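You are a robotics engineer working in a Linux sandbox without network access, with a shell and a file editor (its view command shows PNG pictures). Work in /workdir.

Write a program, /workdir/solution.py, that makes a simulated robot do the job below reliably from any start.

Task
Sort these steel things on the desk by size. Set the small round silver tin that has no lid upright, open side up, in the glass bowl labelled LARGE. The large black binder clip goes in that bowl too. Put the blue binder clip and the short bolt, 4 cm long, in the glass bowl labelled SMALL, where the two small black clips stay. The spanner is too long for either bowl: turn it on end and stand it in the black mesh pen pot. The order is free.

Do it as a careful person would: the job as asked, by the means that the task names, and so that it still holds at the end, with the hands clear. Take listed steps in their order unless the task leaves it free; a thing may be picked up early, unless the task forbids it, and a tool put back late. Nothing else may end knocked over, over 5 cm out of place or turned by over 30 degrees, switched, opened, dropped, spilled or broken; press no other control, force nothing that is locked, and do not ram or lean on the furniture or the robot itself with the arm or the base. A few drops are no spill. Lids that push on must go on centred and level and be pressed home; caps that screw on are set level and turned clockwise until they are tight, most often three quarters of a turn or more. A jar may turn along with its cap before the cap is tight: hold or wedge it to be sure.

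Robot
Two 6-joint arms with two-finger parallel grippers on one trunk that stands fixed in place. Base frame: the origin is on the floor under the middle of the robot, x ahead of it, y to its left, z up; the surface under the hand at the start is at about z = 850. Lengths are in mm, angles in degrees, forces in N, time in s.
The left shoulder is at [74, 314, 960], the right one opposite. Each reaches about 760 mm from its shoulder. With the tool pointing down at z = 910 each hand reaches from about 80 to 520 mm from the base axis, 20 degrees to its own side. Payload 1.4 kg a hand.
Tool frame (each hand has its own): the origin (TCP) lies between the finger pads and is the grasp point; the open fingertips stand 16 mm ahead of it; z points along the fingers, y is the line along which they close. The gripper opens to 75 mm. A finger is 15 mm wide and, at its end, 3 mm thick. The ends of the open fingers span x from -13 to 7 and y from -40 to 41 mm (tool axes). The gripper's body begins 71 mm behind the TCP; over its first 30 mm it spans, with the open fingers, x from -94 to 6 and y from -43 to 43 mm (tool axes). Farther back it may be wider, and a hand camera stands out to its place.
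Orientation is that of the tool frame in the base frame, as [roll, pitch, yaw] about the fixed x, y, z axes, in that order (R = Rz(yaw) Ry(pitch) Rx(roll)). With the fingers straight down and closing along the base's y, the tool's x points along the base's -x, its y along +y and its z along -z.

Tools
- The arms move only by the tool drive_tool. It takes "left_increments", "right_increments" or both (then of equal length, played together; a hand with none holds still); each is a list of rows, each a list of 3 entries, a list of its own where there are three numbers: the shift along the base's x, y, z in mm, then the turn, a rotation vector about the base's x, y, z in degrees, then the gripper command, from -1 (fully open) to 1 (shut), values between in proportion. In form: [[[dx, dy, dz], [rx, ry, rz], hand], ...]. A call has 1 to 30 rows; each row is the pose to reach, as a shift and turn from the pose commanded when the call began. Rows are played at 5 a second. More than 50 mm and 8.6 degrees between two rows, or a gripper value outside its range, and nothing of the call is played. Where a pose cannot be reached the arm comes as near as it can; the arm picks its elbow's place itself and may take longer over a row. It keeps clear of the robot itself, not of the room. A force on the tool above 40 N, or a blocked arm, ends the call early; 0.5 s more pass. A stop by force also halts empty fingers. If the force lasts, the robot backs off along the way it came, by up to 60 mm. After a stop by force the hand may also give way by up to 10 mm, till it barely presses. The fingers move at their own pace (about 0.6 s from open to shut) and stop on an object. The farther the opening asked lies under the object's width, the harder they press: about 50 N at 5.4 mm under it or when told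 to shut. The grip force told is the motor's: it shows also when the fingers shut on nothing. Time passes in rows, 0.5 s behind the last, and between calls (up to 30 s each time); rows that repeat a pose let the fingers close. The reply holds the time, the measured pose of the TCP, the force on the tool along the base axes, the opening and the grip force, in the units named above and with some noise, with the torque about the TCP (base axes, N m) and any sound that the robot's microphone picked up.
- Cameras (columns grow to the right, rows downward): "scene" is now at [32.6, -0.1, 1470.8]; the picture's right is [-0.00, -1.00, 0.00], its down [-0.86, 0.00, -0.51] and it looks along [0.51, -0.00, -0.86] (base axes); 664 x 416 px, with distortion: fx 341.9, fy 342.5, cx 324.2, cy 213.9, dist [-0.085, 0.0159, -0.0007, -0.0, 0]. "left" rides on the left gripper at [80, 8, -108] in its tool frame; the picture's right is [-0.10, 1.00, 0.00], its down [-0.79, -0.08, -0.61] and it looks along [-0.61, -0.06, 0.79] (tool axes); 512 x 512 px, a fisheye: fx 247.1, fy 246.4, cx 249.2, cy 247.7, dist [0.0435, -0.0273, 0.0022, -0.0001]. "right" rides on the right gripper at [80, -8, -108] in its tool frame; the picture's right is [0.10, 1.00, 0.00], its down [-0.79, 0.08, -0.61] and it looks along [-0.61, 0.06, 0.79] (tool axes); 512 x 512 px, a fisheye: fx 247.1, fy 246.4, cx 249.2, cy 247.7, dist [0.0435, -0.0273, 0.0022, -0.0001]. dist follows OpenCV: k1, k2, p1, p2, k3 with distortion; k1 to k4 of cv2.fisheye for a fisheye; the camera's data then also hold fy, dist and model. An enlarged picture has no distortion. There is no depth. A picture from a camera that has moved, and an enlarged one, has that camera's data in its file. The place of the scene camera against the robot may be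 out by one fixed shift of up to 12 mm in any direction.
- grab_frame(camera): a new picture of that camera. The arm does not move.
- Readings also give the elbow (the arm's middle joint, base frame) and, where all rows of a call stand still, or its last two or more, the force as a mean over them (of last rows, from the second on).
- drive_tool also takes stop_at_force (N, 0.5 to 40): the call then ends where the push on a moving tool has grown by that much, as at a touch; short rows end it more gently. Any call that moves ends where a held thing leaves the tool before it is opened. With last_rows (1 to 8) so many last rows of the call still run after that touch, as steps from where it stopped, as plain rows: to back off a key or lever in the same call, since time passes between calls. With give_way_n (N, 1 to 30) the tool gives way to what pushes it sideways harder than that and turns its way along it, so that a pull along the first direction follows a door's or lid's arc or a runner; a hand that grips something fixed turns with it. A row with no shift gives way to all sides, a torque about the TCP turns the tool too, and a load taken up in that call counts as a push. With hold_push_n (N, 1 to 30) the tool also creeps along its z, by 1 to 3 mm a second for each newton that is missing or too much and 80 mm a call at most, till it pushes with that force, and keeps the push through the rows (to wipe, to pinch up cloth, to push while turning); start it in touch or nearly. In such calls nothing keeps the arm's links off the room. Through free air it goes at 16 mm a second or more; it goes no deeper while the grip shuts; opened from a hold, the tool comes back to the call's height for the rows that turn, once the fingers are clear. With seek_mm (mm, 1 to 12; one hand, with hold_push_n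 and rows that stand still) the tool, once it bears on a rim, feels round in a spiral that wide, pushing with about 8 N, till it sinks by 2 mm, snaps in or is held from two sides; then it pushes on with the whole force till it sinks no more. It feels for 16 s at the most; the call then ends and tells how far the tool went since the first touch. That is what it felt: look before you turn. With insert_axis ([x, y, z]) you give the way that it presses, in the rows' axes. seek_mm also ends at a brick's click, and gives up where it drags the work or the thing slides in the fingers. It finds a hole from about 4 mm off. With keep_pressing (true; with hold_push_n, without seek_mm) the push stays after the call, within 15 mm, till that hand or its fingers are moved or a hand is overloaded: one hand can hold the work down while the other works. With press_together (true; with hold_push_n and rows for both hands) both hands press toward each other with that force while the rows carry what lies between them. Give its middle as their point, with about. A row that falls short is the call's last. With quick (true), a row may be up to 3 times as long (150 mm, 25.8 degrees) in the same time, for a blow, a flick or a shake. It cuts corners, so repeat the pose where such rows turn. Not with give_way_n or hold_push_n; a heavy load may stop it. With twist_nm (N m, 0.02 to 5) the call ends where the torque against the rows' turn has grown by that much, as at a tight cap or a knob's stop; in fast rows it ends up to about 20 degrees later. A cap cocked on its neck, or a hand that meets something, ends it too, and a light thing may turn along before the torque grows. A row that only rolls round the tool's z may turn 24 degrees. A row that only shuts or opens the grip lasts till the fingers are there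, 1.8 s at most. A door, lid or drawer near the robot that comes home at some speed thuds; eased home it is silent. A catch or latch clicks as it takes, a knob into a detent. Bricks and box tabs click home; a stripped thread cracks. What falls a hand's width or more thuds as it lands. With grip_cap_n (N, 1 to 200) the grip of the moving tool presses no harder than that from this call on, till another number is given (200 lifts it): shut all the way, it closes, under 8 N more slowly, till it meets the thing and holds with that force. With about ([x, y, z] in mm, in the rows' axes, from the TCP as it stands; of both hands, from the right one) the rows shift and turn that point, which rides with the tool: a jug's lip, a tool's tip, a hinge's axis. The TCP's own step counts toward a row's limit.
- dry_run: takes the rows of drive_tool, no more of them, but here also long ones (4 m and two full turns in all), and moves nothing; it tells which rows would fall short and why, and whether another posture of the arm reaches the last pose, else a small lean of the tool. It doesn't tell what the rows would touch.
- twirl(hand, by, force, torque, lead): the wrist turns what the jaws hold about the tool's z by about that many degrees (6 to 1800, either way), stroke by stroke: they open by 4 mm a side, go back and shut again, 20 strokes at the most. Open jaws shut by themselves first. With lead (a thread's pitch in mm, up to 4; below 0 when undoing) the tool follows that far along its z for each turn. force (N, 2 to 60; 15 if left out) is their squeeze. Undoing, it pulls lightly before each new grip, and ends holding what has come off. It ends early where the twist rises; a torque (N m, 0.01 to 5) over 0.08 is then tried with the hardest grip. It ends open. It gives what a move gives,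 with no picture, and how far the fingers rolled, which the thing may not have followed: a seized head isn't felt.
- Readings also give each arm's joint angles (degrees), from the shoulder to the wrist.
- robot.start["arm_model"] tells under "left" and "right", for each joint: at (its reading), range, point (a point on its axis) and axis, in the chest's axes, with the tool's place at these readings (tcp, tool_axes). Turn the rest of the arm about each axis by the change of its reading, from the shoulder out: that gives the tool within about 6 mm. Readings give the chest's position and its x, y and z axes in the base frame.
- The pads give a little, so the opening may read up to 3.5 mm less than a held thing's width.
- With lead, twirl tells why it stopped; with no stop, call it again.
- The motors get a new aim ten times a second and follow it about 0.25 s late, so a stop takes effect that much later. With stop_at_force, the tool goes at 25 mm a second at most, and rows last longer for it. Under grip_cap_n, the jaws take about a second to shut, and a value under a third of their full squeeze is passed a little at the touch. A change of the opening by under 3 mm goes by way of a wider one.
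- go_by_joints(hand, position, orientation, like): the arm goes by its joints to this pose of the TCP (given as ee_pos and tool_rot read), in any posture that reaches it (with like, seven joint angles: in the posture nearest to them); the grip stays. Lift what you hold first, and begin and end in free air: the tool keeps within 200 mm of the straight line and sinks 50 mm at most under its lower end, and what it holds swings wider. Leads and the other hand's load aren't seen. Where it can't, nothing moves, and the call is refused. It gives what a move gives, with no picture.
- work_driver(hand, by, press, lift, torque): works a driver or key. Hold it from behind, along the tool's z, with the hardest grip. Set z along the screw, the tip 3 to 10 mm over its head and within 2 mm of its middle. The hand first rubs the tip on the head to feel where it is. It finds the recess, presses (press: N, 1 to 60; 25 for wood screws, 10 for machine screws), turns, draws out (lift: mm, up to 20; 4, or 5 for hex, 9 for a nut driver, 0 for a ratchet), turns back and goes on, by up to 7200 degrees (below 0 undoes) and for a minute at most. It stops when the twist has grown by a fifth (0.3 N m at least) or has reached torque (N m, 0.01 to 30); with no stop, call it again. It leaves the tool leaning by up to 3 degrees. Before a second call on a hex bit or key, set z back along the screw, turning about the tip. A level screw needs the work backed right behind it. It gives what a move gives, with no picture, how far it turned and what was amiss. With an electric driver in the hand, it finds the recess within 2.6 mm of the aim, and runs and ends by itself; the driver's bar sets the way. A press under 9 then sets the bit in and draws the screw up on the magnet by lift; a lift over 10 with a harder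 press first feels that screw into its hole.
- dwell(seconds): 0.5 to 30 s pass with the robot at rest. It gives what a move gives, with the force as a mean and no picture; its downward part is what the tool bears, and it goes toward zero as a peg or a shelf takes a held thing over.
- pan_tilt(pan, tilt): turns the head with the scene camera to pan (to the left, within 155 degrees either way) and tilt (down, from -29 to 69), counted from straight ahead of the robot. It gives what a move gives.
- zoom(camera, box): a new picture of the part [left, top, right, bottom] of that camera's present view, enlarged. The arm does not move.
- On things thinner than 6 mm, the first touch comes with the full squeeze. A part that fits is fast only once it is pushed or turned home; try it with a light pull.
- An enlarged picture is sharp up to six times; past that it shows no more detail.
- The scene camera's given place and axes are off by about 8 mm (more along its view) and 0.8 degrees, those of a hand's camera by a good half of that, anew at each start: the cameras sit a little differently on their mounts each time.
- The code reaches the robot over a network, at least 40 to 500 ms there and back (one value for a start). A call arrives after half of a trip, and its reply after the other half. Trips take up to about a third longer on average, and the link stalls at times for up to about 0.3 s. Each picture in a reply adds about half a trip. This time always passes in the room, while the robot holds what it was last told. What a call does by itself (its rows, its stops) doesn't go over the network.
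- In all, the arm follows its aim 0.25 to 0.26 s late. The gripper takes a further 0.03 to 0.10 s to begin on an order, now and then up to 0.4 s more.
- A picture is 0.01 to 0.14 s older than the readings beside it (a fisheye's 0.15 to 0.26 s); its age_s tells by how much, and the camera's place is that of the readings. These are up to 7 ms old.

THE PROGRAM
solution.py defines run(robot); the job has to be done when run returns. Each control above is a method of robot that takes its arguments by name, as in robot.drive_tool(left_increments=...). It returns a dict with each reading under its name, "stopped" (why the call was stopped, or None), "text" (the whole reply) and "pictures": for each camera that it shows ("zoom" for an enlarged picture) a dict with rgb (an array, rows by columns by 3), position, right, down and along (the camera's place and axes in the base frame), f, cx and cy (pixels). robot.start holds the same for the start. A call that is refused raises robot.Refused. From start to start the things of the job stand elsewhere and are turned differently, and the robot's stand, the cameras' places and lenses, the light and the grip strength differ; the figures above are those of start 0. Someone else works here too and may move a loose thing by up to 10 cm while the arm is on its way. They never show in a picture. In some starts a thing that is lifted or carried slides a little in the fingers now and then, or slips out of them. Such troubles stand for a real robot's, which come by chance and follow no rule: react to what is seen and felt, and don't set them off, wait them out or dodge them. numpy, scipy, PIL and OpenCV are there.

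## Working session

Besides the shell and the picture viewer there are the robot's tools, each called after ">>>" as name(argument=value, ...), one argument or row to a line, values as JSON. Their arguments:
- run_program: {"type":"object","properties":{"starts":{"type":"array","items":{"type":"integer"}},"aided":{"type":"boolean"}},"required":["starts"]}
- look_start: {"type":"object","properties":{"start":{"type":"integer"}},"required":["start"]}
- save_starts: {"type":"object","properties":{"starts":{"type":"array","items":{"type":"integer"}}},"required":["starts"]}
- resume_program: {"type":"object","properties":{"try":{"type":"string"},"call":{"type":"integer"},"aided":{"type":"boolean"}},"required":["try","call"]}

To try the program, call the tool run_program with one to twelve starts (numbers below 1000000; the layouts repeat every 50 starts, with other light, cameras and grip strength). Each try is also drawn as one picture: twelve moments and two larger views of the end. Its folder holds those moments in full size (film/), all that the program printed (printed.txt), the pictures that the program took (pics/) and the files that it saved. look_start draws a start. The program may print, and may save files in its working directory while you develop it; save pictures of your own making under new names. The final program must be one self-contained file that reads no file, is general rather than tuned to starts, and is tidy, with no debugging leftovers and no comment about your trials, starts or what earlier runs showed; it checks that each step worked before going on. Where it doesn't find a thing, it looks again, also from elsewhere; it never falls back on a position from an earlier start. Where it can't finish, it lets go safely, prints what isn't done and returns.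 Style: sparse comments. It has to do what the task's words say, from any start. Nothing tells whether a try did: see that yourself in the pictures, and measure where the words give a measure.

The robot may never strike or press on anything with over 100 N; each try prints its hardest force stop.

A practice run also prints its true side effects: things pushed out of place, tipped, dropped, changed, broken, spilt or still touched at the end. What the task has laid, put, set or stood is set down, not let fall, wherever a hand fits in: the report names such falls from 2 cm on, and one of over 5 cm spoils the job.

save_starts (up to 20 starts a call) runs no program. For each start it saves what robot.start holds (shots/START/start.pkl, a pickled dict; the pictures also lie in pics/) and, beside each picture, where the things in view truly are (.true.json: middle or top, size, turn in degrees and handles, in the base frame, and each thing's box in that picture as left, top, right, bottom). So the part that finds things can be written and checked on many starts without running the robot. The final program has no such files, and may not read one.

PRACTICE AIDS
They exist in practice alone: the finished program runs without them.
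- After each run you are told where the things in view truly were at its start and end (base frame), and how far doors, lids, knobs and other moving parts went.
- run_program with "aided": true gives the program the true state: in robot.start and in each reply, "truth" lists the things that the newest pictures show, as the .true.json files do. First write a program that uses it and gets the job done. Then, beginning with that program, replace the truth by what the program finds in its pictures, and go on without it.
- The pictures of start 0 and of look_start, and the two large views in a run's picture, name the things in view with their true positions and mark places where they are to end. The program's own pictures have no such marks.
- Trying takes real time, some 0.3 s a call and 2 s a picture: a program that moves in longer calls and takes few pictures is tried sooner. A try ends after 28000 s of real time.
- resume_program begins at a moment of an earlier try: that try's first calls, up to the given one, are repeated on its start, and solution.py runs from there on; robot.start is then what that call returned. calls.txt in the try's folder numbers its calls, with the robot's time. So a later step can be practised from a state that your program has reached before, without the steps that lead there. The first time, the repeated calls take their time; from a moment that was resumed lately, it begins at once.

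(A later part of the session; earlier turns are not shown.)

```bash
cd /workdir; cat src/p2_vision.py
```

```text
# ---------------------------------------------------------------- vision

class View:
    """A picture with its camera; blind marks the pixels that do not show the room."""

    def __init__(self, picture):
        self.rgb = picture["rgb"]
        self.eye = np.array(picture["position"], float)
        axes = np.column_stack([picture["right"], picture["down"], picture["along"]])
        self.axes = Rotation.from_matrix(axes).as_matrix()
        self.focal = np.array([picture["f"], picture.get("fy", picture["f"])], float)
        self.middle = np.array([picture["cx"], picture["cy"]], float)
        self.lens = np.array(picture.get("dist", np.zeros(5)), float)
        self.fisheye = picture.get("model") == "fisheye"
        self.bright = np.log(self.rgb.mean(2, dtype=np.float32) + 8)
        self.blind = np.zeros(self.bright.shape, np.uint8)
        if self.fisheye:
            inside = np.zeros_like(self.blind)
            fill_hull(inside, np.argwhere(blur(self.bright, 2) > np.log(40))[:, ::-1], 1)
            self.blind[grow(inside == 0, 6)] = 1

    def moved(self, error, pivot=None):
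        """The same picture with its camera shifted by error[:3] and turned by error[3:]."""
        pivot = self.eye if pivot is None else pivot
        other, rotation = copy.copy(self), turn(error[3:])
        other.eye, other.axes = pivot + error[:3] + rotation @ (self.eye - pivot), rotation @ self.axes
        return other

    def project(self, points):
        local, k = (points - self.eye) @ self.axes, self.lens
        if self.fisheye:
            radius = np.hypot(local[..., 0], local[..., 1]) + 1e-9
            angle = np.arctan2(radius, local[..., 2])
            a2 = np.minimum(angle, 1.25) ** 2
            bent = angle * (1 + a2 * (k[0] + a2 * (k[1] + a2 * (k[2] + a2 * k[3]))))
            flat = local[..., :2] * (bent / radius)[..., None]
        else:
            flat = local[..., :2] / np.maximum(local[..., 2:], 1e-3)
            if k.any():
                r2 = np.minimum((flat ** 2).sum(-1, keepdims=True), 2.5)
                flat = flat * (1 + r2 * (k[0] + r2 * k[1]) + 2 * (flat @ k[3:1:-1])[..., None]) + r2 * k[3:1:-1]
        return flat * self.focal + self.middle

    def hide(self, hulls, margin):
        mask = np.zeros_like(self.blind)
        for points in hulls:
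            dense = np.vstack([points, (points[:, None] + points[None]).reshape(-1, 3) / 2])
            dense = dense[unit(dense - self.eye) @ self.axes[:, 2] > 0.2]
            if len(dense):
                fill_hull(mask, self.project(dense), 1)
        self.blind = self.blind | grow(mask, margin)

    def shows(self, pixels):
        return map_coordinates(self.blind, [pixels[..., 1], pixels[..., 0]], order=0, cval=1) == 0

    def flatten(self, grid, height=DESK):
        """The picture laid onto a level plane, and where that is valid."""
        points = grid.points(height)
        pixels = self.project(points).astype(np.float32)
        shrink = grid.step * self.focal[0] / np.linalg.norm(points.mean((0, 1)) - self.eye)
        source = self.rgb.astype(np.float32)
        rgb = cv2.remap(blur(source, 0.35 * shrink) if shrink > 1.3 else source, pixels, None, cv2.INTER_LINEAR)
        valid = cv2.remap(self.blind, pixels, None, cv2.INTER_NEAREST, borderValue=1) == 0
        return rgb, ~grow(~valid, 1) & (unit(points - self.eye)[..., 2] < -0.2)


def smooth_over(image, weight, sigma):
    """A wide blur that leaves out the pixels without weight."""
    size, shrink = weight.shape[::-1], max(1.0, sigma / 3)
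    small = tuple(max(2, int(n / shrink)) for n in size)
    stack = np.dstack([image * (weight[..., None] if image.ndim == 3 else weight), weight]).astype(np.float32)
    stack = blur(cv2.resize(stack, small, interpolation=cv2.INTER_AREA), sigma / shrink)
    mean = image[weight > 0].mean(0) if weight.any() else 0
    return cv2.resize((stack[..., :-1] + 1e-3 * mean) / (stack[..., -1:] + 1e-3), size).astype(np.float32)


def edge_field(image, floor):
    """Edge strength and direction, the same for light on dark as for dark on light."""
    gx, gy = (cv2.Sobel(image, cv2.CV_32F, *order, scale=0.125) for order in ((1, 0), (0, 1)))
    return np.dstack([gx * gx - gy * gy, 2 * gx * gy]) / (gx * gx + gy * gy + floor ** 2)[..., None]


class Plan:
    """A top view that tells how each pixel stands out from the wood around it."""

    def __init__(self, grid, rgb, valid, eye):
        self.grid, self.rgb, self.valid, self.eye = grid, rgb, valid, eye
        log = np.log(rgb + 6)
        self.bright = log.mean(2)
        tone = np.dstack([self.bright, blur(log[..., 2] - log[..., 0], 0.6 / grid.step),
                          blur(log[..., 0] - log[..., 1], 0.6 / grid.step)])
        warm = valid & (tone[..., 1] <= np.percentile(tone[valid][:, 1], 60)) if valid.any() else ~valid
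        wood = np.median(tone[warm], 0)
        for limit in (0.13, 0.08, 0.07):
            off = np.abs(tone - wood)
            wood = smooth_over(tone, valid & (off[..., 0] < 0.45) & (off[..., 1:].max(2) < limit), 14 / grid.step)
        light, cool, red = np.moveaxis(tone - wood, 2, 0)
        dark = np.clip((-light - 0.4) / 0.35, 0, 1)
        grey = np.maximum(np.clip((cool - 0.05) / 0.1, 0, 1), np.clip((light - 0.15) / 0.15, 0, 1))
        blue = np.clip((cool + red - 0.28) / 0.14, 0, 1) * np.clip((cool - 0.42) / 0.16, 0, 1)
        self.layers = {"dark": dark * (1 - blue), "blue": blue, "pink": np.clip((red - 0.2) / 0.1, 0, 1),
                       "steel": grey * (1 - blue) * np.clip((light + 1.2) / 0.3, 0, 1)}
        self.layers["any"] = np.maximum.reduce([dark, grey, self.layers["pink"]])

    def exclude(self, hulls, margin):
        self.valid = self.valid & ~grow(self.grid.cover(cast(h, self.eye) for h in hulls), margin / self.grid.step)


def stencil(thing, eye, step):
    """Masks of how the thing looks from eye on a raster centred on it."""
    shape = SHAPES[thing.kind]
    flat = [[cast(thing.placed(points), eye) for points in group]
            for group in (shape.parts, shape.wires, shape.faces, shape.holes)]
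    reach = np.abs(np.vstack(sum(flat, []))[:, :2] - thing.at[:2]).max(0) + 9
    grid = Grid.around(thing.at, reach, step)
    body, face, hole = (grid.cover(flat[k]) for k in (0, 2, 3))
    wire = np.zeros(grid.shape, np.uint8)
    cv2.polylines(wire, [np.round(grid.cells(w) * 16).astype(np.int32) for w in flat[1]], False, 1,
                  max(1, round(1.2 / step)), shift=4)
    wire = (wire > 0) & ~body
    beside = cv2.distanceTransform(np.uint8(~body), cv2.DIST_L2, 3) * step * ~(grow(wire, 2 / step) | hole)
    border, margin = (beside > 1.2) & (beside < 3.6), (beside >= 3.6) & (beside < 8)
    edges = edge_field(blur(np.float32(body) + face, max(0.7, 0.6 / step)), 0.15 * step) * ~hole[..., None]
    return body & ~hole, border, margin, wire, edges.astype(np.float32)


def match(plan, kind, centre, shift, yaws):
    """The best fit of a thing's outline within shift of centre, over the given headings."""
    grid, shape = plan.grid, SHAPES[kind]
    slant = np.linalg.norm((centre - plan.eye)[:2]) / (plan.eye[2] - DESK - shape.height)
    reach = int((1.15 * shape.reach + (slant + 0.6) * shape.height + shift + 12) / grid.step)
    middle = np.rint(grid.cells(centre)).astype(int)
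    window = np.float32([[1, 0, reach - middle[0]], [0, 1, reach - middle[1]]])

    def crop(image):
        return cv2.warpAffine(np.float32(image), window, (2 * reach + 1,) * 2, flags=cv2.INTER_NEAREST)

    valid = crop(plan.valid)
    colour, anything = crop(plan.layers[shape.colour]) * valid, crop(plan.layers["any"]) * valid
    edges = edge_field(blur(crop(plan.bright), max(0.7, 0.5 / grid.step)), 0.04 * grid.step)
    edges = np.float32(edges * ~grow(valid == 0, 2)[..., None])
    span, best = int(np.ceil(shift / grid.step)), Thing(kind, centre, 0.0, -1.0)

    def total(image, mask):
        rows, columns = mask.shape[0] // 2 + span, mask.shape[1] // 2 + span
        part = image[reach - rows:reach + rows + 1, reach - columns:reach + columns + 1]
        return cv2.matchTemplate(part, np.float32(mask), cv2.TM_CCORR)

    for yaw in yaws:
        body, border, margin, wire, outline = stencil(Thing(kind, grid.place(middle), yaw), plan.eye, grid.step)
        if max(body.shape) // 2 + span > reach:
            continue
        seen = total(valid, body) / body.sum()
        score = total(colour, body) / body.sum() + total(edges, outline) / np.linalg.norm(outline, axis=2).sum()
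        score /= np.maximum(seen, 0.7)
        for layer, ring in ((colour, border), (anything, margin)):
            score -= total(layer, ring) / np.maximum(total(valid, ring), 0.3 * ring.sum())
        if wire.any():
            score += 0.4 * total(anything + 0.3 * (1 - valid), wire) / wire.sum() - 0.25
        _, top, _, cell = cv2.minMaxLoc(score / 2)
        if top > best.score:
            best = Thing(kind, grid.place(middle + np.array(cell) - span), yaw, top)
            best.seen = seen[cell[1], cell[0]]
    return best


def headings(kind, around=0.0, span=180.0, fineness=1.0):
    if kind == "tin":
        return [0.0]
    step = fineness * 150 / SHAPES[kind].reach
    count = int(np.ceil(span / step))
    return around + np.arange(-count, count + (span < 180)) * span / count


def search(plan, kind, back):
    """Likely places of a thing in a plan, up to x = back."""
    shape, step = SHAPES[kind], plan.grid.step
    area = stencil(Thing(kind, DESK * UP), 1e4 * UP, 1.0)[0].sum()
    mask = ((plan.layers[shape.colour] > 0.5) & plan.valid).astype(np.uint8)
    _, labels, stats, _ = cv2.connectedComponentsWithStats(cv2.morphologyEx(mask, cv2.MORPH_CLOSE, np.ones((5, 5))))
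    found = []
    for label, (left, top, width, height, size) in enumerate(stats[1:], 1):
        centre = plan.grid.place([left + width / 2, top + height / 2])
        if 0.2 * area < size * step ** 2 < area + 4500 and max(width, height) * step < 300 and centre[0] < back:
            spare = max(width, height) * step / 2 - (shape.reach if kind == "spanner" else 0)
            thing = match(plan, kind, centre, abs(spare) + 12, headings(kind, fineness=2))
            covered = grow(plan.grid.cover(cast(hull, plan.eye) for hull in thing.hulls()), 3 / step)
            thing.stray = ((labels == label) & ~covered).sum() * step ** 2 / area  #D
            if shape.colour != "steel":
                thing.score -= 0.5 * min(((labels == label) & ~covered).sum() * step ** 2 / area, 1)
            found.append(thing)
    return found


def rim_points(view, vessel, reach, count=90):
    """Where the dark line of a rim lies: model points, pixels, normals, and the share in view."""
    radius, height, width = RIMS[vessel.kind]
    points = circle(vessel.at + height * UP, radius, count)
    pixels = view.project(points)
    tangent = unit(np.roll(pixels, -1, 0) - np.roll(pixels, 1, 0))
    normal = tangent[:, ::-1] * [1, -1]
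    scale = view.focal[0] / np.linalg.norm(points.mean(0) - view.eye)
    line, reach = max(width * scale, 1.6), max(reach * scale, 1.5)
    flank = int(round(2 * line))
    offsets = np.arange(-int(2 * reach) - flank - 1, int(2 * reach) + flank + 2) / 2
    probes = pixels[:, None] + offsets[:, None] * normal[:, None]
    profile = np.mean([map_coordinates(view.bright, np.moveaxis(probes + k * tangent[:, None], 2, 0)[::-1],
                                       order=1, mode="nearest") for k in (-1, 0, 1)], 0)
    profile = gaussian_filter1d(profile, line / 2, axis=1)
    before, after = profile[:, :-2 * flank], profile[:, 2 * flank:]
    depth = 0.6 * np.minimum(before, after) + 0.2 * (before + after) - profile[:, flank:-flank]
    peak = depth[:, 1:-1].argmax(1) + 1
    a, b, c = (depth[np.arange(count), peak + k] for k in (-1, 0, 1))
    offset = offsets[flank + peak] + 0.25 * np.clip((a - c) / (a - 2 * b + c - 1e-9), -1, 1)
    visible = view.shows(probes[:, [0, len(offsets) // 2, -1]]).all(1) & (view.eye[2] > points[0, 2] + 10)
    good = visible & (b > 0.12) & (b >= np.maximum(a, c))
    return points[good], (pixels + offset[:, None] * normal)[good], normal[good] / scale, visible.mean()


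def fit_rim(view, vessel, reaches=(8, 4, 2, 2)):
    """The vessel moved onto its rim in the picture; its score is the share of the visible rim found."""
    vessel = Thing(vessel.kind, vessel.at)
    for reach in reaches:
        points, pixels, normals, vessel.seen = rim_points(view, vessel, reach)
        if len(points) < 10:
            vessel.score = 0.0
            return vessel
        centre = vessel.at + RIMS[vessel.kind][1] * UP

        def misfit(x):
            moved = points + [x[0], x[1], 0] + (points - centre) * x[2] / 50
            return np.append(((view.project(moved) - pixels) * normals).sum(1), x * [0.02, 0.02, 0.5])

        fit = least_squares(misfit, np.zeros(3), loss="cauchy", f_scale=reach / 4)
        vessel.at = vessel.at + [*fit.x[:2], 0]
        vessel.score = (np.abs(fit.fun[:-3]) < 1.2).sum() / (90 * vessel.seen)
    return vessel


def find_rims(plan, kind, count):
    """Candidate places of a kind of vessel, from the round dark lines in a plan."""
    radius, height, width = RIMS[kind]
    step, zoom = plan.grid.step, (plan.eye[2] - DESK) / (plan.eye[2] - DESK - height)
    size = 2 * int(width * zoom / step) + 3
    lines = np.minimum(cv2.morphologyEx(plan.bright, cv2.MORPH_BLACKHAT, np.ones((size, size))), 0.5) * plan.valid
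    rows, columns = np.indices((2 * int((radius * zoom + 14) / step) + 1,) * 2)
    distance = np.hypot(rows - rows.mean(), columns - columns.mean()) * step
    votes = np.full(lines.shape, -1, np.float32)
    for stretch in (0.955, 0.97, 0.985, 1.0, 1.015, 1.03, 1.045):
        off = distance - radius * zoom * stretch
        ring, outside = np.abs(off) < 1.2, np.abs(off - 6) < 1.5
        votes = np.maximum(votes, cv2.filter2D(lines, -1, np.float32(ring / ring.sum() - outside / outside.sum())))
    found = []
    for _ in range(count):
        cell = cv2.minMaxLoc(votes)[3]
        cv2.circle(votes, cell, int(25 / step), -1, -1)
        found.append(Thing(kind, cast(plan.grid.place(cell), plan.eye, DESK + height) - height * UP))
    return found


def grain(bright, mask, scale):
    """Band-passed brightness with its contrast evened out."""
    mask = mask.astype(np.float32)
    near, far = (blur(bright * mask, s) / (blur(mask, s) + 1e-4) for s in (scale, 3.5 * scale))
    detail = (near - far) * mask
    return detail / np.sqrt(blur(detail * detail, 4 * scale) + 0.006 ** 2)


def stitch(tiles):
    """Joins enlarged pictures of one camera into a single view that looks straight down."""
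    grid, total, weight = Grid((240, -640), (840, 640), 0.7), 0, 0
    for tile in tiles:
        rgb, valid = tile.flatten(grid)
        share = np.minimum(cv2.distanceTransform(valid.astype(np.uint8), cv2.DIST_L2, 3), 40) ** 2
        total, weight = total + rgb * share[..., None], weight + share
    eye = tiles[0].eye
    focal, (column, row) = (eye[2] - DESK) / grid.step, grid.cells(eye)
    view = View({"rgb": total / (weight[..., None] + 1e-6), "position": eye, "right": (1, 0, 0), "down": (0, -1, 0),
                 "along": (0, 0, -1), "f": focal, "fy": -focal, "cx": column, "cy": row})
    view.blind[weight == 0] = 1
    return view


def level(view, vessels):
    """The error in the camera's height and tilt, from the known sizes of the rims."""
    x = np.zeros(3 + 2 * len(vessels))

    def unpack(x):
        return np.array([0, 0, x[0], x[1], x[2], 0]), np.pad(x[3:].reshape(-1, 2), ((0, 0), (0, 1)))

    for reach in (5, 3, 2, 1.5):
        error, shifts = unpack(x)
        rims = [rim_points(view.moved(error), Thing(vessel.kind, vessel.at + shift), reach, 180)
                for vessel, shift in zip(vessels, shifts)]

        def misfit(trial):
            error, moved = unpack(trial)
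            camera = view.moved(error)
            parts = [((camera.project(points + shift) - pixels) * normals).sum(1)
                     for (points, pixels, normals, _), shift in zip(rims, moved - shifts)]
            return np.concatenate(parts + [trial[:3] * [0.01, 0.15, 0.15]])

        x = least_squares(misfit, x, loss="cauchy", f_scale=reach / 5).x
    return unpack(x)[0]


def front_edge(plan, vessels):
    """The line x = offset + slope * y of the desk's front edge."""
    points = plan.grid.points()
    x, y = points[0, :, 0], points[:, 0, 1]
    step = gaussian_filter1d(plan.bright, 1.5 / plan.grid.step, axis=1, order=1)
    step *= ~grow(~plan.valid, 8) & (x < min(v.at[0] for v in vessels) - 50)
    rows, best = np.flatnonzero(np.abs(y) < 400)[::4], (-1.0, 0.0, 0.0)
    for slope in np.linspace(-0.06, 0.06, 41):
        columns = np.rint(np.arange(len(x)) + slope * y[rows, None] / plan.grid.step).astype(int)
        profile = np.median(step[rows[:, None], np.clip(columns, 0, len(x) - 1)], 0)
        best = max(best, (profile.max(), x[profile.argmax()], slope))
    return best[1:]


class Atlas:
    """The desk as the scene camera sees it, against which the hand cameras are placed."""

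    def __init__(self, plan, depth, vessels):
        self.plan, self.vessels, self.bright = plan, vessels, blur(plan.bright, 0.8)
        self.usable = plan.valid & (depth > -8) & (plan.grid.points()[..., 0] < max(v.at[0] for v in vessels) + 50)
        self.bare = self.usable & ~grow((blur(plan.layers["any"], 1.0) > 0.4) & (depth > 8), 5)

    def overlay(self, view, step, known):
        """The map and the picture on one raster, and where each is fit for comparing."""
        centre = view.eye + view.axes[:, 2] * [80, 80, 0]
        grid = Grid.around(centre, min(300, 2 * (view.eye[2] - DESK)), step)
        points = grid.points()
        rgb, seen = view.flatten(grid)
        seen &= (unit(points - view.eye)[..., 2] < -0.42) & (rgb.min(2) < 250)
        cells = self.plan.grid.cells(points).astype(np.float32)
        known = cv2.remap(np.uint8(known), cells, None, cv2.INTER_NEAREST) > 0
        for mask, eye in ((seen, view.eye), (known, self.plan.eye)):
            mask &= ~grow(grid.cover(cast(hull, eye) for v in self.vessels for hull in v.hulls()), 6 / step)
        return points, cv2.remap(self.bright, cells, None, cv2.INTER_LINEAR), known, np.log(rgb + 6).mean(2), seen

    def locate(self, views, shift=60, step=4):
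        """The views, each shifted to where it fits the map best, the best first."""
        fits, span = [], int(shift / step)
        for view in views:
            _, mapped, known, pictured, seen = self.overlay(view, step, self.usable)
            a, b = np.pad(grain(mapped, known, 1.2), span), grain(pictured, seen, 1.2)
            overlap = cv2.matchTemplate(np.pad(known, span).astype(np.float32), seen.astype(np.float32), cv2.TM_CCORR)
            _, top, _, cell = cv2.minMaxLoc(cv2.matchTemplate(a, b, cv2.TM_CCORR) / np.sqrt(overlap + 500))
            fits.append((top, view.moved(np.pad((np.array(cell) - span) * float(step), (0, 4)))))
        return [view for _, view in sorted(fits, key=lambda fit: -fit[0])]

    def register(self, view, step=2):
        """The view moved onto the map by wood grain and rims, the information on its pose, and the fit."""
        for scale, reach in ((4, 6), (3, 5), (2, 4), (1.4, 3), (1, 2), (1, 1.5), (1, 1.5)):
            points, mapped, known, pictured, seen = self.overlay(view, step, self.usable if scale > 1.5 else self.bare)
            both = known & seen
            a, b = grain(mapped, both, scale), grain(pictured, both, scale)
            inner = ~grow(~both, 1)
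            if inner.sum() < 800:
                return view, None, 0.0
            rays = points[inner] - view.eye
            motion = np.concatenate([np.broadcast_to(np.eye(3), (len(rays), 3, 3)),
                                     np.radians(np.cross(np.eye(3), rays[:, None]))], 1)
            motion = motion[..., :2] - motion[..., 2:] * (rays[:, :2] / rays[:, 2:])[:, None]
            slope = (motion @ np.dstack(np.gradient((a + b) / (2 * step))[::-1])[inner][..., None])[..., 0]
            weight = 1 / (1 + 4 * blur((b - a) ** 2, 3 * scale)[inner]) ** 2 / (1.8 * scale ** 2)
            rims = [rim_points(view, vessel, reach, 60)[:3] for vessel in self.vessels]
            rim, pixels, normals = (np.vstack(part) for part in zip(*rims))
            off = [((view.moved(e).project(rim) - pixels) * normals).sum(1) for e in np.eye(7, 6, -1) * 0.01]
            slope = np.vstack([slope, (np.column_stack(off[1:]) - off[0][:, None]) / 0.01])
            weight = np.append(weight, 1.5 / (1 + (3 * off[0] / reach) ** 2))
            information = slope.T @ (slope * weight[:, None]) + 0.01 * np.eye(6)
            view = view.moved(np.linalg.solve(information, slope.T @ (weight * np.append((b - a)[inner], -off[0]))))
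        return view, information, np.corrcoef(a[inner], b[inner])[0, 1]
```

```bash
cd /workdir; ls -la --time-style=full-iso runs/034_start338 runs/034_start338/pics | tail -n 25; ls -la --time-style=full-iso runs/034_start3*/dev.txt; dmesg 2>/dev/null | tail; cat /sys/fs/cgroup/memory.events 2>/dev/null;  cat /sys/fs/cgroup/memory.peak 2>/dev/null; cat /sys/fs/cgroup/memory.max
```

```text
-rw-r--r-- 1 agent agent 386814 1970-01-01 00:00:00.000000000 +0000 291_zoom.png
-rw-r--r-- 1 agent agent    189 1970-01-01 00:00:00.000000000 +0000 292_zoom.json
-rw-r--r-- 1 agent agent 347638 1970-01-01 00:00:00.000000000 +0000 292_zoom.png
-rw-r--r-- 1 agent agent    190 1970-01-01 00:00:00.000000000 +0000 293_zoom.json
-rw-r--r-- 1 agent agent 387297 1970-01-01 00:00:00.000000000 +0000 293_zoom.png
-rw-r--r-- 1 agent agent    190 1970-01-01 00:00:00.000000000 +0000 295_zoom.json
-rw-r--r-- 1 agent agent 387010 1970-01-01 00:00:00.000000000 +0000 295_zoom.png
-rw-r--r-- 1 agent agent    275 1970-01-01 00:00:00.000000000 +0000 300_right.json
-rw-r--r-- 1 agent agent 396858 1970-01-01 00:00:00.000000000 +0000 300_right.png
-rw-r--r-- 1 agent agent    189 1970-01-01 00:00:00.000000000 +0000 301_zoom.json
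-rw-r--r-- 1 agent agent 387148 1970-01-01 00:00:00.000000000 +0000 301_zoom.png
-rw-r--r-- 1 agent agent    275 1970-01-01 00:00:00.000000000 +0000 304_right.json
-rw-r--r-- 1 agent agent 394000 1970-01-01 00:00:00.000000000 +0000 304_right.png
-rw-r--r-- 1 agent agent    190 1970-01-01 00:00:00.000000000 +0000 332_zoom.json
-rw-r--r-- 1 agent agent 327546 1970-01-01 00:00:00.000000000 +0000 332_zoom.png
-rw-r--r-- 1 agent agent    189 1970-01-01 00:00:00.000000000 +0000 333_zoom.json
-rw-r--r-- 1 agent agent 337198 1970-01-01 00:00:00.000000000 +0000 333_zoom.png
-rw-r--r-- 1 agent agent    189 1970-01-01 00:00:00.000000000 +0000 334_zoom.json
-rw-r--r-- 1 agent agent 326402 1970-01-01 00:00:00.000000000 +0000 334_zoom.png
-rw-r--r-- 1 agent agent    191 1970-01-01 00:00:00.000000000 +0000 335_zoom.json
-rw-r--r-- 1 agent agent 350452 1970-01-01 00:00:00.000000000 +0000 335_zoom.png
-rw-r--r-- 1 agent agent    190 1970-01-01 00:00:00.000000000 +0000 336_zoom.json
-rw-r--r-- 1 agent agent 386675 1970-01-01 00:00:00.000000000 +0000 336_zoom.png
-rw-r--r-- 1 agent agent    190 1970-01-01 00:00:00.000000000 +0000 337_zoom.json
-rw-r--r-- 1 agent agent 347478 1970-01-01 00:00:00.000000000 +0000 337_zoom.png
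-rw-r--r-- 1 agent agent 25460 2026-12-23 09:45:44.514828552 +0000 runs/034_start302/dev.txt
-rw-r--r-- 1 agent agent 23706 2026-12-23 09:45:15.722827500 +0000 runs/034_start303/dev.txt
-rw-r--r-- 1 agent agent 23785 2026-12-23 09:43:01.158822581 +0000 runs/034_start304/dev.txt
-rw-r--r-- 1 agent agent 23659 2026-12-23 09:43:37.422823907 +0000 runs/034_start306/dev.txt
-rw-r--r-- 1 agent agent 23504 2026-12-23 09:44:02.118824809 +0000 runs/034_start329/dev.txt
-rw-r--r-- 1 agent agent 25919 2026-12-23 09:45:33.826828161 +0000 runs/034_start336/dev.txt
-rw-r--r-- 1 agent agent 24323 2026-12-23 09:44:46.518826432 +0000 runs/034_start337/dev.txt
-rw-r--r-- 1 agent agent 18220 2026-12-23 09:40:05.026928858 +0000 runs/034_start338/dev.txt
-rw-r--r-- 1 agent agent 23861 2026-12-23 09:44:39.134826162 +0000 runs/034_start344/dev.txt
-rw-r--r-- 1 agent agent 24192 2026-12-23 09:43:37.138823896 +0000 runs/034_start345/dev.txt
-rw-r--r-- 1 agent agent 24413 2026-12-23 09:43:40.574824022 +0000 runs/034_start347/dev.txt
-rw-r--r-- 1 agent agent 25288 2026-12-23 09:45:00.562826945 +0000 runs/034_start348/dev.txtcat: /sys/fs/cgroup/memory.max: No such file or directory
```

```bash
cd /workdir; cat src/p1_geom.py
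```

```text
"""Sorts the steel things on the desk into the two glass bowls and the pen pot.

The scene camera maps the desk. Each arm is calibrated against that map with its hand camera,
grasps and set-downs are planned over a height map, and every step is checked by sight or touch.
Lengths are in mm and angles in degrees.
"""
import copy
import functools
import itertools

import cv2
import numpy as np
from scipy.ndimage import distance_transform_edt, gaussian_filter1d, map_coordinates
from scipy.optimize import least_squares
from scipy.spatial.transform import Rotation

DESK = 850.0
UP = np.array([0.0, 0.0, 1.0])
DOWNWARD = np.diag([-1.0, 1.0, -1.0])
JOINTS = [0, 1, 3, 4, 5, 6]
STROKE = 75.0
FAR = 25.0


class Setback(Exception):
    """A step did not work out; the job goes on from a new look at the desk."""


# ---------------------------------------------------------------- geometry

def unit(v):
    v = np.asarray(v, float)
    return v / (np.linalg.norm(v, axis=-1, keepdims=True) + 1e-12)


def turn(vector):
    return Rotation.from_rotvec(np.asarray(vector, float), degrees=True).as_matrix()


def turn_between(to, start):
    return Rotation.from_matrix(to @ np.swapaxes(start, -1, -2)).as_rotvec(degrees=True)


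def attitude(yaw, pitch=0.0, roll=0.0):
    """Tool axes with the fingers leaning by pitch toward the heading yaw and by roll to its left."""
    angles = np.stack(np.broadcast_arrays(yaw, roll, -np.asarray(pitch, float)), -1)
    return Rotation.from_euler("ZXY", angles, degrees=True).as_matrix() @ DOWNWARD


def carried(points, p, R):
    """Points of the tool frame in the base frame, for one pose or many."""
    return np.float32(points) @ np.float32(np.swapaxes(R, -1, -2)) + np.float32(p)[..., None, :]


def combinations(*values):
    return np.array(list(itertools.product(*values)), float).T


def circle(centre, radius, count=24):
    angle = np.arange(count) * 2 * np.pi / count
    return np.asarray(centre, float) + radius * np.stack([np.cos(angle), np.sin(angle), 0 * angle], 1)


def drum(x, y, radius, bottom, top):
    return np.vstack([circle([x, y, bottom], radius), circle([x, y, top], radius)])


def block(xs, ys, zs):
    return combinations(xs, ys, zs).T


def along(start, end, spacing):
    count = int(np.linalg.norm(np.subtract(end, start)) / spacing) + 2
    return np.linspace(start, end, count)


def blur(image, sigma):
    return cv2.GaussianBlur(image, (0, 0), sigma)


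def grow(mask, radius):
    size = 2 * int(round(radius)) + 1
    return cv2.dilate(mask.astype(np.uint8), cv2.getStructuringElement(cv2.MORPH_ELLIPSE, (size, size))) > 0


def opened(mask, size):
    return cv2.morphologyEx(mask.astype(np.uint8), cv2.MORPH_OPEN, np.ones((size, size))) > 0


def fill_hull(image, pixels, value):
    hull = cv2.convexHull(np.round(np.clip(pixels, -3000, 5000) * 16).astype(np.int32))
    cv2.fillConvexPoly(image, hull, value, shift=4)


def cast(points, eye, height=DESK):
    """Where the rays from eye through the points meet a level plane."""
    drop = np.maximum(eye[2] - points[..., 2:], 0.08 * (eye[2] - height))
    return eye + (points - eye) * (eye[2] - height) / drop


class Grid:
    """A level raster whose columns run along x and rows along y."""

    def __init__(self, low, high, step):
        self.low, self.step = np.array(low[:2], float), step
        self.shape = tuple(np.round((np.array(high[:2]) - self.low)[::-1] / step).astype(int) + 1)

    @classmethod
    def around(cls, centre, reach, step):
        reach = np.ceil(reach / step) * step
        return cls(np.subtract(centre[:2], reach), np.add(centre[:2], reach), step)

    def points(self, height=DESK):
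        rows, columns = np.indices(self.shape, np.float32)
        return np.dstack([self.low[0] + columns * self.step, self.low[1] + rows * self.step, 0 * rows + height])

    def cells(self, points):
        return (points[..., :2] - self.low) / self.step

    def place(self, cell):
        return np.append(self.low + np.asarray(cell) * self.step, DESK)

    def cover(self, hulls):
        mask = np.zeros(self.shape, np.uint8)
        for points in hulls:
            fill_hull(mask, self.cells(points), 1)
        return mask > 0

    def read(self, image, points):
        cells = np.rint(self.cells(points)).astype(np.int32)
        return image[np.clip(cells[..., 1], 0, self.shape[0] - 1), np.clip(cells[..., 0], 0, self.shape[1] - 1)]


def jacobian(tcp, pivots, axes, weight=4.0):
    """How the hand shifts and turns for a degree of each joint, with a degree of turn counted as weight mm."""
    return np.concatenate([np.radians(np.cross(axes, tcp[:, None] - pivots)), weight * axes], 2)


def joint_step(slope, error):
    return np.linalg.solve(slope @ slope.transpose(0, 2, 1) + 0.02 * np.eye(6), slope @ error[..., None])[..., 0]


def bounded_step(q, slope, error, low, high):
    """Joint angles that lessen the error; one that runs out stays at its bound, and the others make up for it."""
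    step, held = joint_step(slope, error), np.zeros(q.shape, bool)
    share = 25 / np.maximum(np.abs(step).max(1, keepdims=True), 25)
    step *= share
    for _ in range(2):
        excess = np.abs(q + step - np.clip(q + step, low, high)) / (np.abs(step) + 1) * ~held
        held |= (excess > 1e-6) & (excess == excess.max(1, keepdims=True))
        step = held * (np.clip(q + step, low, high) - q)
        step += joint_step(slope * ~held[..., None], share * error - (step[:, None] @ slope)[:, 0])
    return np.clip(q + np.clip(step, -25, 25), low, high)


class Chain:
    """The nominal kinematics of one arm, for many postures at once."""

    def __init__(self, model, chest):
        self.start = np.array(model["at"])[JOINTS]
        self.limits = np.array(model["range"])[JOINTS]
        self.pivots = np.array(model["point"])[JOINTS] + chest
        self.axes = unit(np.array(model["axis"])[JOINTS])
        self.tcp = np.array(model["tcp"]) + chest
        self.tool = Rotation.from_matrix(np.array(model["tool_axes"]).T).as_matrix()

    def forward(self, q):
        q = np.atleast_2d(q)
        rotation, shift = np.tile(np.eye(3), (len(q), 1, 1)), np.zeros((len(q), 3))
        pivots, axes = [], []
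        for joint in range(6):
            pivots.append(rotation @ self.pivots[joint] + shift)
            axes.append(rotation @ self.axes[joint])
            rotation = rotation @ turn((q[:, joint] - self.start[joint])[:, None] * self.axes[joint])
            shift = pivots[-1] - rotation @ self.pivots[joint]
        return rotation @ self.tcp + shift, rotation @ self.tool, np.stack(pivots, 1), np.stack(axes, 1)

    def seed(self, p, R):
        radial = unit((p + R @ WRIST - self.pivots[0]) * [1, 1, 0])
        lean = np.degrees(np.arctan2((R[:, :, 2] * radial).sum(1), -R[:, 2, 2]))
        q = np.tile([0.0, 30.0, 75.0, 75.0, 90.0, 0.0], (len(p), 1))
        q[:, 0] = np.degrees(np.arctan2(radial[:, 1], radial[:, 0])) * self.axes[0, 2]
        q[:, 3] -= lean
        for joint, axis in ((4, 2), (5, 0)):
            _, now, _, axes = self.forward(q)
            have, want = now[:, :, axis], R[:, :, axis]
            q[:, joint] += np.degrees(np.arctan2((np.cross(have, want) * axes[:, joint]).sum(1), (have * want).sum(1)))
        return q

    def inverse(self, p, R, seed=None, bounds=None, weight=4.0):
        """Joint readings for the poses, and how far each falls short.

        For given readings, bounds tells the true joint angles and the least and greatest readings that may be used.
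        """
        p, R = np.reshape(p, (-1, 3)), np.reshape(R, (-1, 3, 3))
        count = max(len(p), len(R))
        p, R = np.broadcast_to(p, (count, 3)), np.broadcast_to(R, (count, 3, 3))
        low, high = self.limits.T
        q = np.clip(self.seed(p, R) if seed is None else np.broadcast_to(seed, (count, 6)), low, high)
        for _ in range(14):
            at, tool, pivots, axes = self.forward(q)
            slope = jacobian(at, pivots, axes, weight)
            if bounds is not None:
                angles, low, high = bounds(q)
                at, tool = self.forward(angles)[:2]
            error = np.hstack([p - at, weight * turn_between(R, tool)])
            if np.abs(error).max() < 0.02 and (np.abs(q - np.clip(q, low, high)) < 0.1).all():
                break
            q = bounded_step(q, slope, error, low, high)
        return q, np.linalg.norm(error, axis=1)


# ---------------------------------------------------------------- shapes

WRIST = np.array([-44.0, 0.0, -166.5])
FINGERTIP = np.array([6.7, 0.0, 15.0])


def finger_section(depth, opening, side):
    """The corners of one finger's cross section, at a depth behind its tip."""
    back = np.interp(depth, [0, 53, 76], [-4, -58, -94])
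    thick = np.interp(depth, [0, 25, 70], [3, 7, 27])
    rib, thin = max(back, -18), 3 + 0.12 * depth
    outline = [(7, 0), (7, thick), (rib, thick if rib > back else thin), (back, thin), (back, 0)]
    return np.array([(x, side * (opening / 2 + y), 16 - depth) for x, y in outline])


def hand_hulls(opening):
    fingers = [np.vstack([finger_section(depth, opening, side) for depth in span])
               for side in (-1, 1) for span in ((0, 25), (25, 53), (53, 80))]
    return fingers + [block((-94, 7), (-opening / 2 - 28, opening / 2 + 28), (-62, -76)),
                      block((-94, 7), (-44, 44), (-66, -92)), drum(-44, 0, 30, -90, -140)]


CAMERA_HULL = block((0, 101), (-20, 20), (-97, -129))


@functools.lru_cache(maxsize=64)
def hand_points(opening):
    """Points on the outside of the gripper, its camera and the wrist, in the tool frame."""
    points = []
    for side, depth in itertools.product((-1, 1), (0, 4, 9, 15, 21, 27, 33, 39, 45, 51, 58, 66, 76)):
        corners = finger_section(depth, opening, side)
        points += [along(a, b, 9)[:-1] for a, b in zip(corners[:-1], corners[1:])] + [corners[-1:]]
    points.append(block(np.linspace(-94, 7, 7), np.linspace(-44, 44, 6), (-66, -92)))
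    points += [circle([-44, 0, z], 34, 10) for z in (-110, -135, -160, -185)]
    points.append(block(np.linspace(-5, 70, 8), (-9, 9), (-109, -121)))
    points.append(block((69, 85, 101), (-20, 0, 20), (-97, -113, -129)))
    return np.unique(np.vstack(points).round(1), axis=0).astype(np.float32)


class Shape:
    """A thing as convex parts, in a frame on the desk whose y is the line it is gripped along."""

    def __init__(self, colour, parts, width, flank, grips, wires=(), faces=(), holes=()):
        self.colour, self.parts, self.width, self.flank, self.grips = colour, parts, width, flank, grips
        self.wires, self.faces, self.holes = wires, faces, holes
        self.height = max(part[:, 2].max() for part in parts)
        corners = [along(a, b, 5) for part in parts if len(part) == 8 for a, b in itertools.combinations(part, 2)]
        body = np.vstack(corners + parts)
        points = np.vstack([body] + [along(a, b, 4) for wire in wires for a, b in zip(wire[:-1], wire[1:])])
        kept = np.unique(np.round(points / 4), axis=0, return_index=True)[1]
        self.points, self.solid = points[kept], kept < len(body)
        self.reach = np.linalg.norm(points[:, :2], axis=1).max()


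def binder_clip(colour, scale):
    body = np.vstack([block([-10.5], (-16, 16), (0, 14)), block([11.5], (-16, 16), (3.5, 9))])
    half = np.array([(11, 5.5), (28, 2.6), (38, 6.8), (43, 4.8), (45, 0)])
    loop = np.vstack([half, half[-2::-1] * [1, -1]])
    wires = [np.column_stack([loop, np.interp(loop[:, 0], (11, 45), heights)]) * scale for heights in ((8, 7), (4, 1))]
    return Shape(colour, [body * scale], 32 * scale, 13 * scale, [-3 * scale, 3.5 * scale], wires)


def rod(start, end, radius, height):
    return drum(0, 0, radius, start, end)[:, [2, 0, 1]] + [0, 0, height]


SHAPES = {
    "tin": Shape("steel", [drum(0, 0, 20, 0, 19)], 40, 19, [0], faces=[circle([0, 0, 19], 19.3)]),
    "large clip": binder_clip("dark", 1.0),
    "blue clip": binder_clip("blue", 0.6),
    "bolt": Shape("steel", [rod(-21, -15.5, 6.4, 6)] + [rod(x, x + 12, 3.6, 5) for x in (-15.5, -3.5, 8.5)],
                  7.2, 8, [0, 5]),
    "spanner": Shape("steel", [drum(-76.5, 0, 10.3, 0, 9), block((-68, 36), (-6.3, 6.3), (2, 6.5)),
                               np.vstack([block([36], (-6.4, 6.4), (2, 6.5)), block([61], (-8.6, 8.6), (2, 6.5))]),
                               drum(73, 0, 14.3, 1, 7)], 12.6, 7, [-48, -40, 36, 44],
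                     holes=[drum(-76.5, 0, 6, 5, 9), block((67, 90), (-6, 6), (1, 7))]),
}

# rim: radius, height above the desk, and the width of the dark line it draws
RIMS = {"bowl": (51.05, 54.5, 3.0), "pot": (38.5, 94.5, 4.5)}
# radius against height of the surface that is met from above
PROFILES = {"bowl": ([0, 22, 30, 37, 43, 47, 49, 49.5, 53], [6, 6, 7.5, 12, 20, 31, 43, 56, 56]),
            "wall": ([0, 40, 43, 47, 49, 49.5, 53], [-1, -1, 20, 31, 43, 56, 56]),
            "pot": ([0, 35, 35.5, 41], [3, 3, 98, 98]),
            "tin": ([0, 20], [19, 19]),
            "filled pot": ([0, 58], [172, 172])}


def gap_table(radii, heights):
    """Signed distance to a round thing over height and radius, in steps of half a millimetre."""
    solid = np.arange(0, 200, 0.5)[:, None] < np.interp(np.arange(0, 85, 0.5), radii, heights, right=-1)
    return np.float32(distance_transform_edt(~solid) - distance_transform_edt(solid)) / 2


GAPS = {kind: gap_table(*profile) for kind, profile in PROFILES.items()}


class Thing:
    def __init__(self, kind, at, yaw=0.0, score=0.0):
        self.kind, self.at, self.yaw, self.score, self.seen = kind, np.array(at, float), yaw, score, 0.0
        if kind in PROFILES:
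            self.reach, self.height = (values[-1] for values in PROFILES[kind])
        else:
            self.reach, self.height = SHAPES[kind].reach, SHAPES[kind].height

    def placed(self, points):
        return points @ turn(self.yaw * UP).T + self.at

    def hulls(self):
        if self.kind not in SHAPES:
            return [np.vstack([circle(self.at, min(self.reach, 45)), circle(self.at + self.height * UP, self.reach)])]
        shape = SHAPES[self.kind]
        return [self.placed(part) for part in (*shape.parts, *shape.wires)]

    def gap(self, points):
        """How far the points are from the thing and from the space under it."""
        local = (points - self.at) @ turn(self.yaw * UP)
        if self.kind in GAPS:
            table = GAPS[self.kind]
            row = np.clip(2 * local[:, 2] + 0.5, 0, len(table) - 1)
            column = np.minimum(2 * np.hypot(local[:, 0], local[:, 1]) + 0.5, table.shape[1] - 1)
            return table[row.astype(int), column.astype(int)]
        shape, gap = SHAPES[self.kind], np.inf
        for part in (*shape.parts, *shape.wires):
            outside = np.maximum(part.min(0) - 50 * UP - local, local - part.max(0))
            gap = np.minimum(gap, np.linalg.norm(np.maximum(outside, 0), axis=1) + np.minimum(outside.max(1), 0))
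        return gap


class Heap:
    """Things of unknown shape: the cells that they cover, and a height that they stay under."""

    def __init__(self, grid, mask, height):
        self.grid, self.height = grid, height
        self.reach = max(grid.shape) * grid.step / 2
        self.at = self.middle = grid.place(np.array(grid.shape[::-1]) / 2)
        outside, inside = (cv2.distanceTransform(np.uint8(m), cv2.DIST_L2, 5) for m in (~mask, mask))
        self.distance = (np.minimum(outside, 1e3) - inside) * grid.step

    def gap(self, points):
        beside, above = self.grid.read(self.distance, points + self.middle - self.at), points[:, 2] - DESK - self.height
        return np.hypot(np.maximum(beside, 0), np.maximum(above, 0)) + np.minimum(np.maximum(beside, above), 0)


def clearance(points, obstacles):
    """The least gap between each set of points and the obstacles, up to FAR."""
    flat = points.reshape(-1, 3)
    gaps = np.full(len(flat), FAR, np.float32)
    for obstacle in obstacles:
        near = np.flatnonzero(flat[:, 2] < obstacle.at[2] + obstacle.height + FAR)
        for axis in (0, 1):
            near = near[np.abs(flat[near, axis] - obstacle.at[axis]) < obstacle.reach + FAR]
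        gaps[near] = np.minimum(gaps[near], obstacle.gap(flat[near]))
    return gaps.reshape(points.shape[:-1]).min(-1)
```

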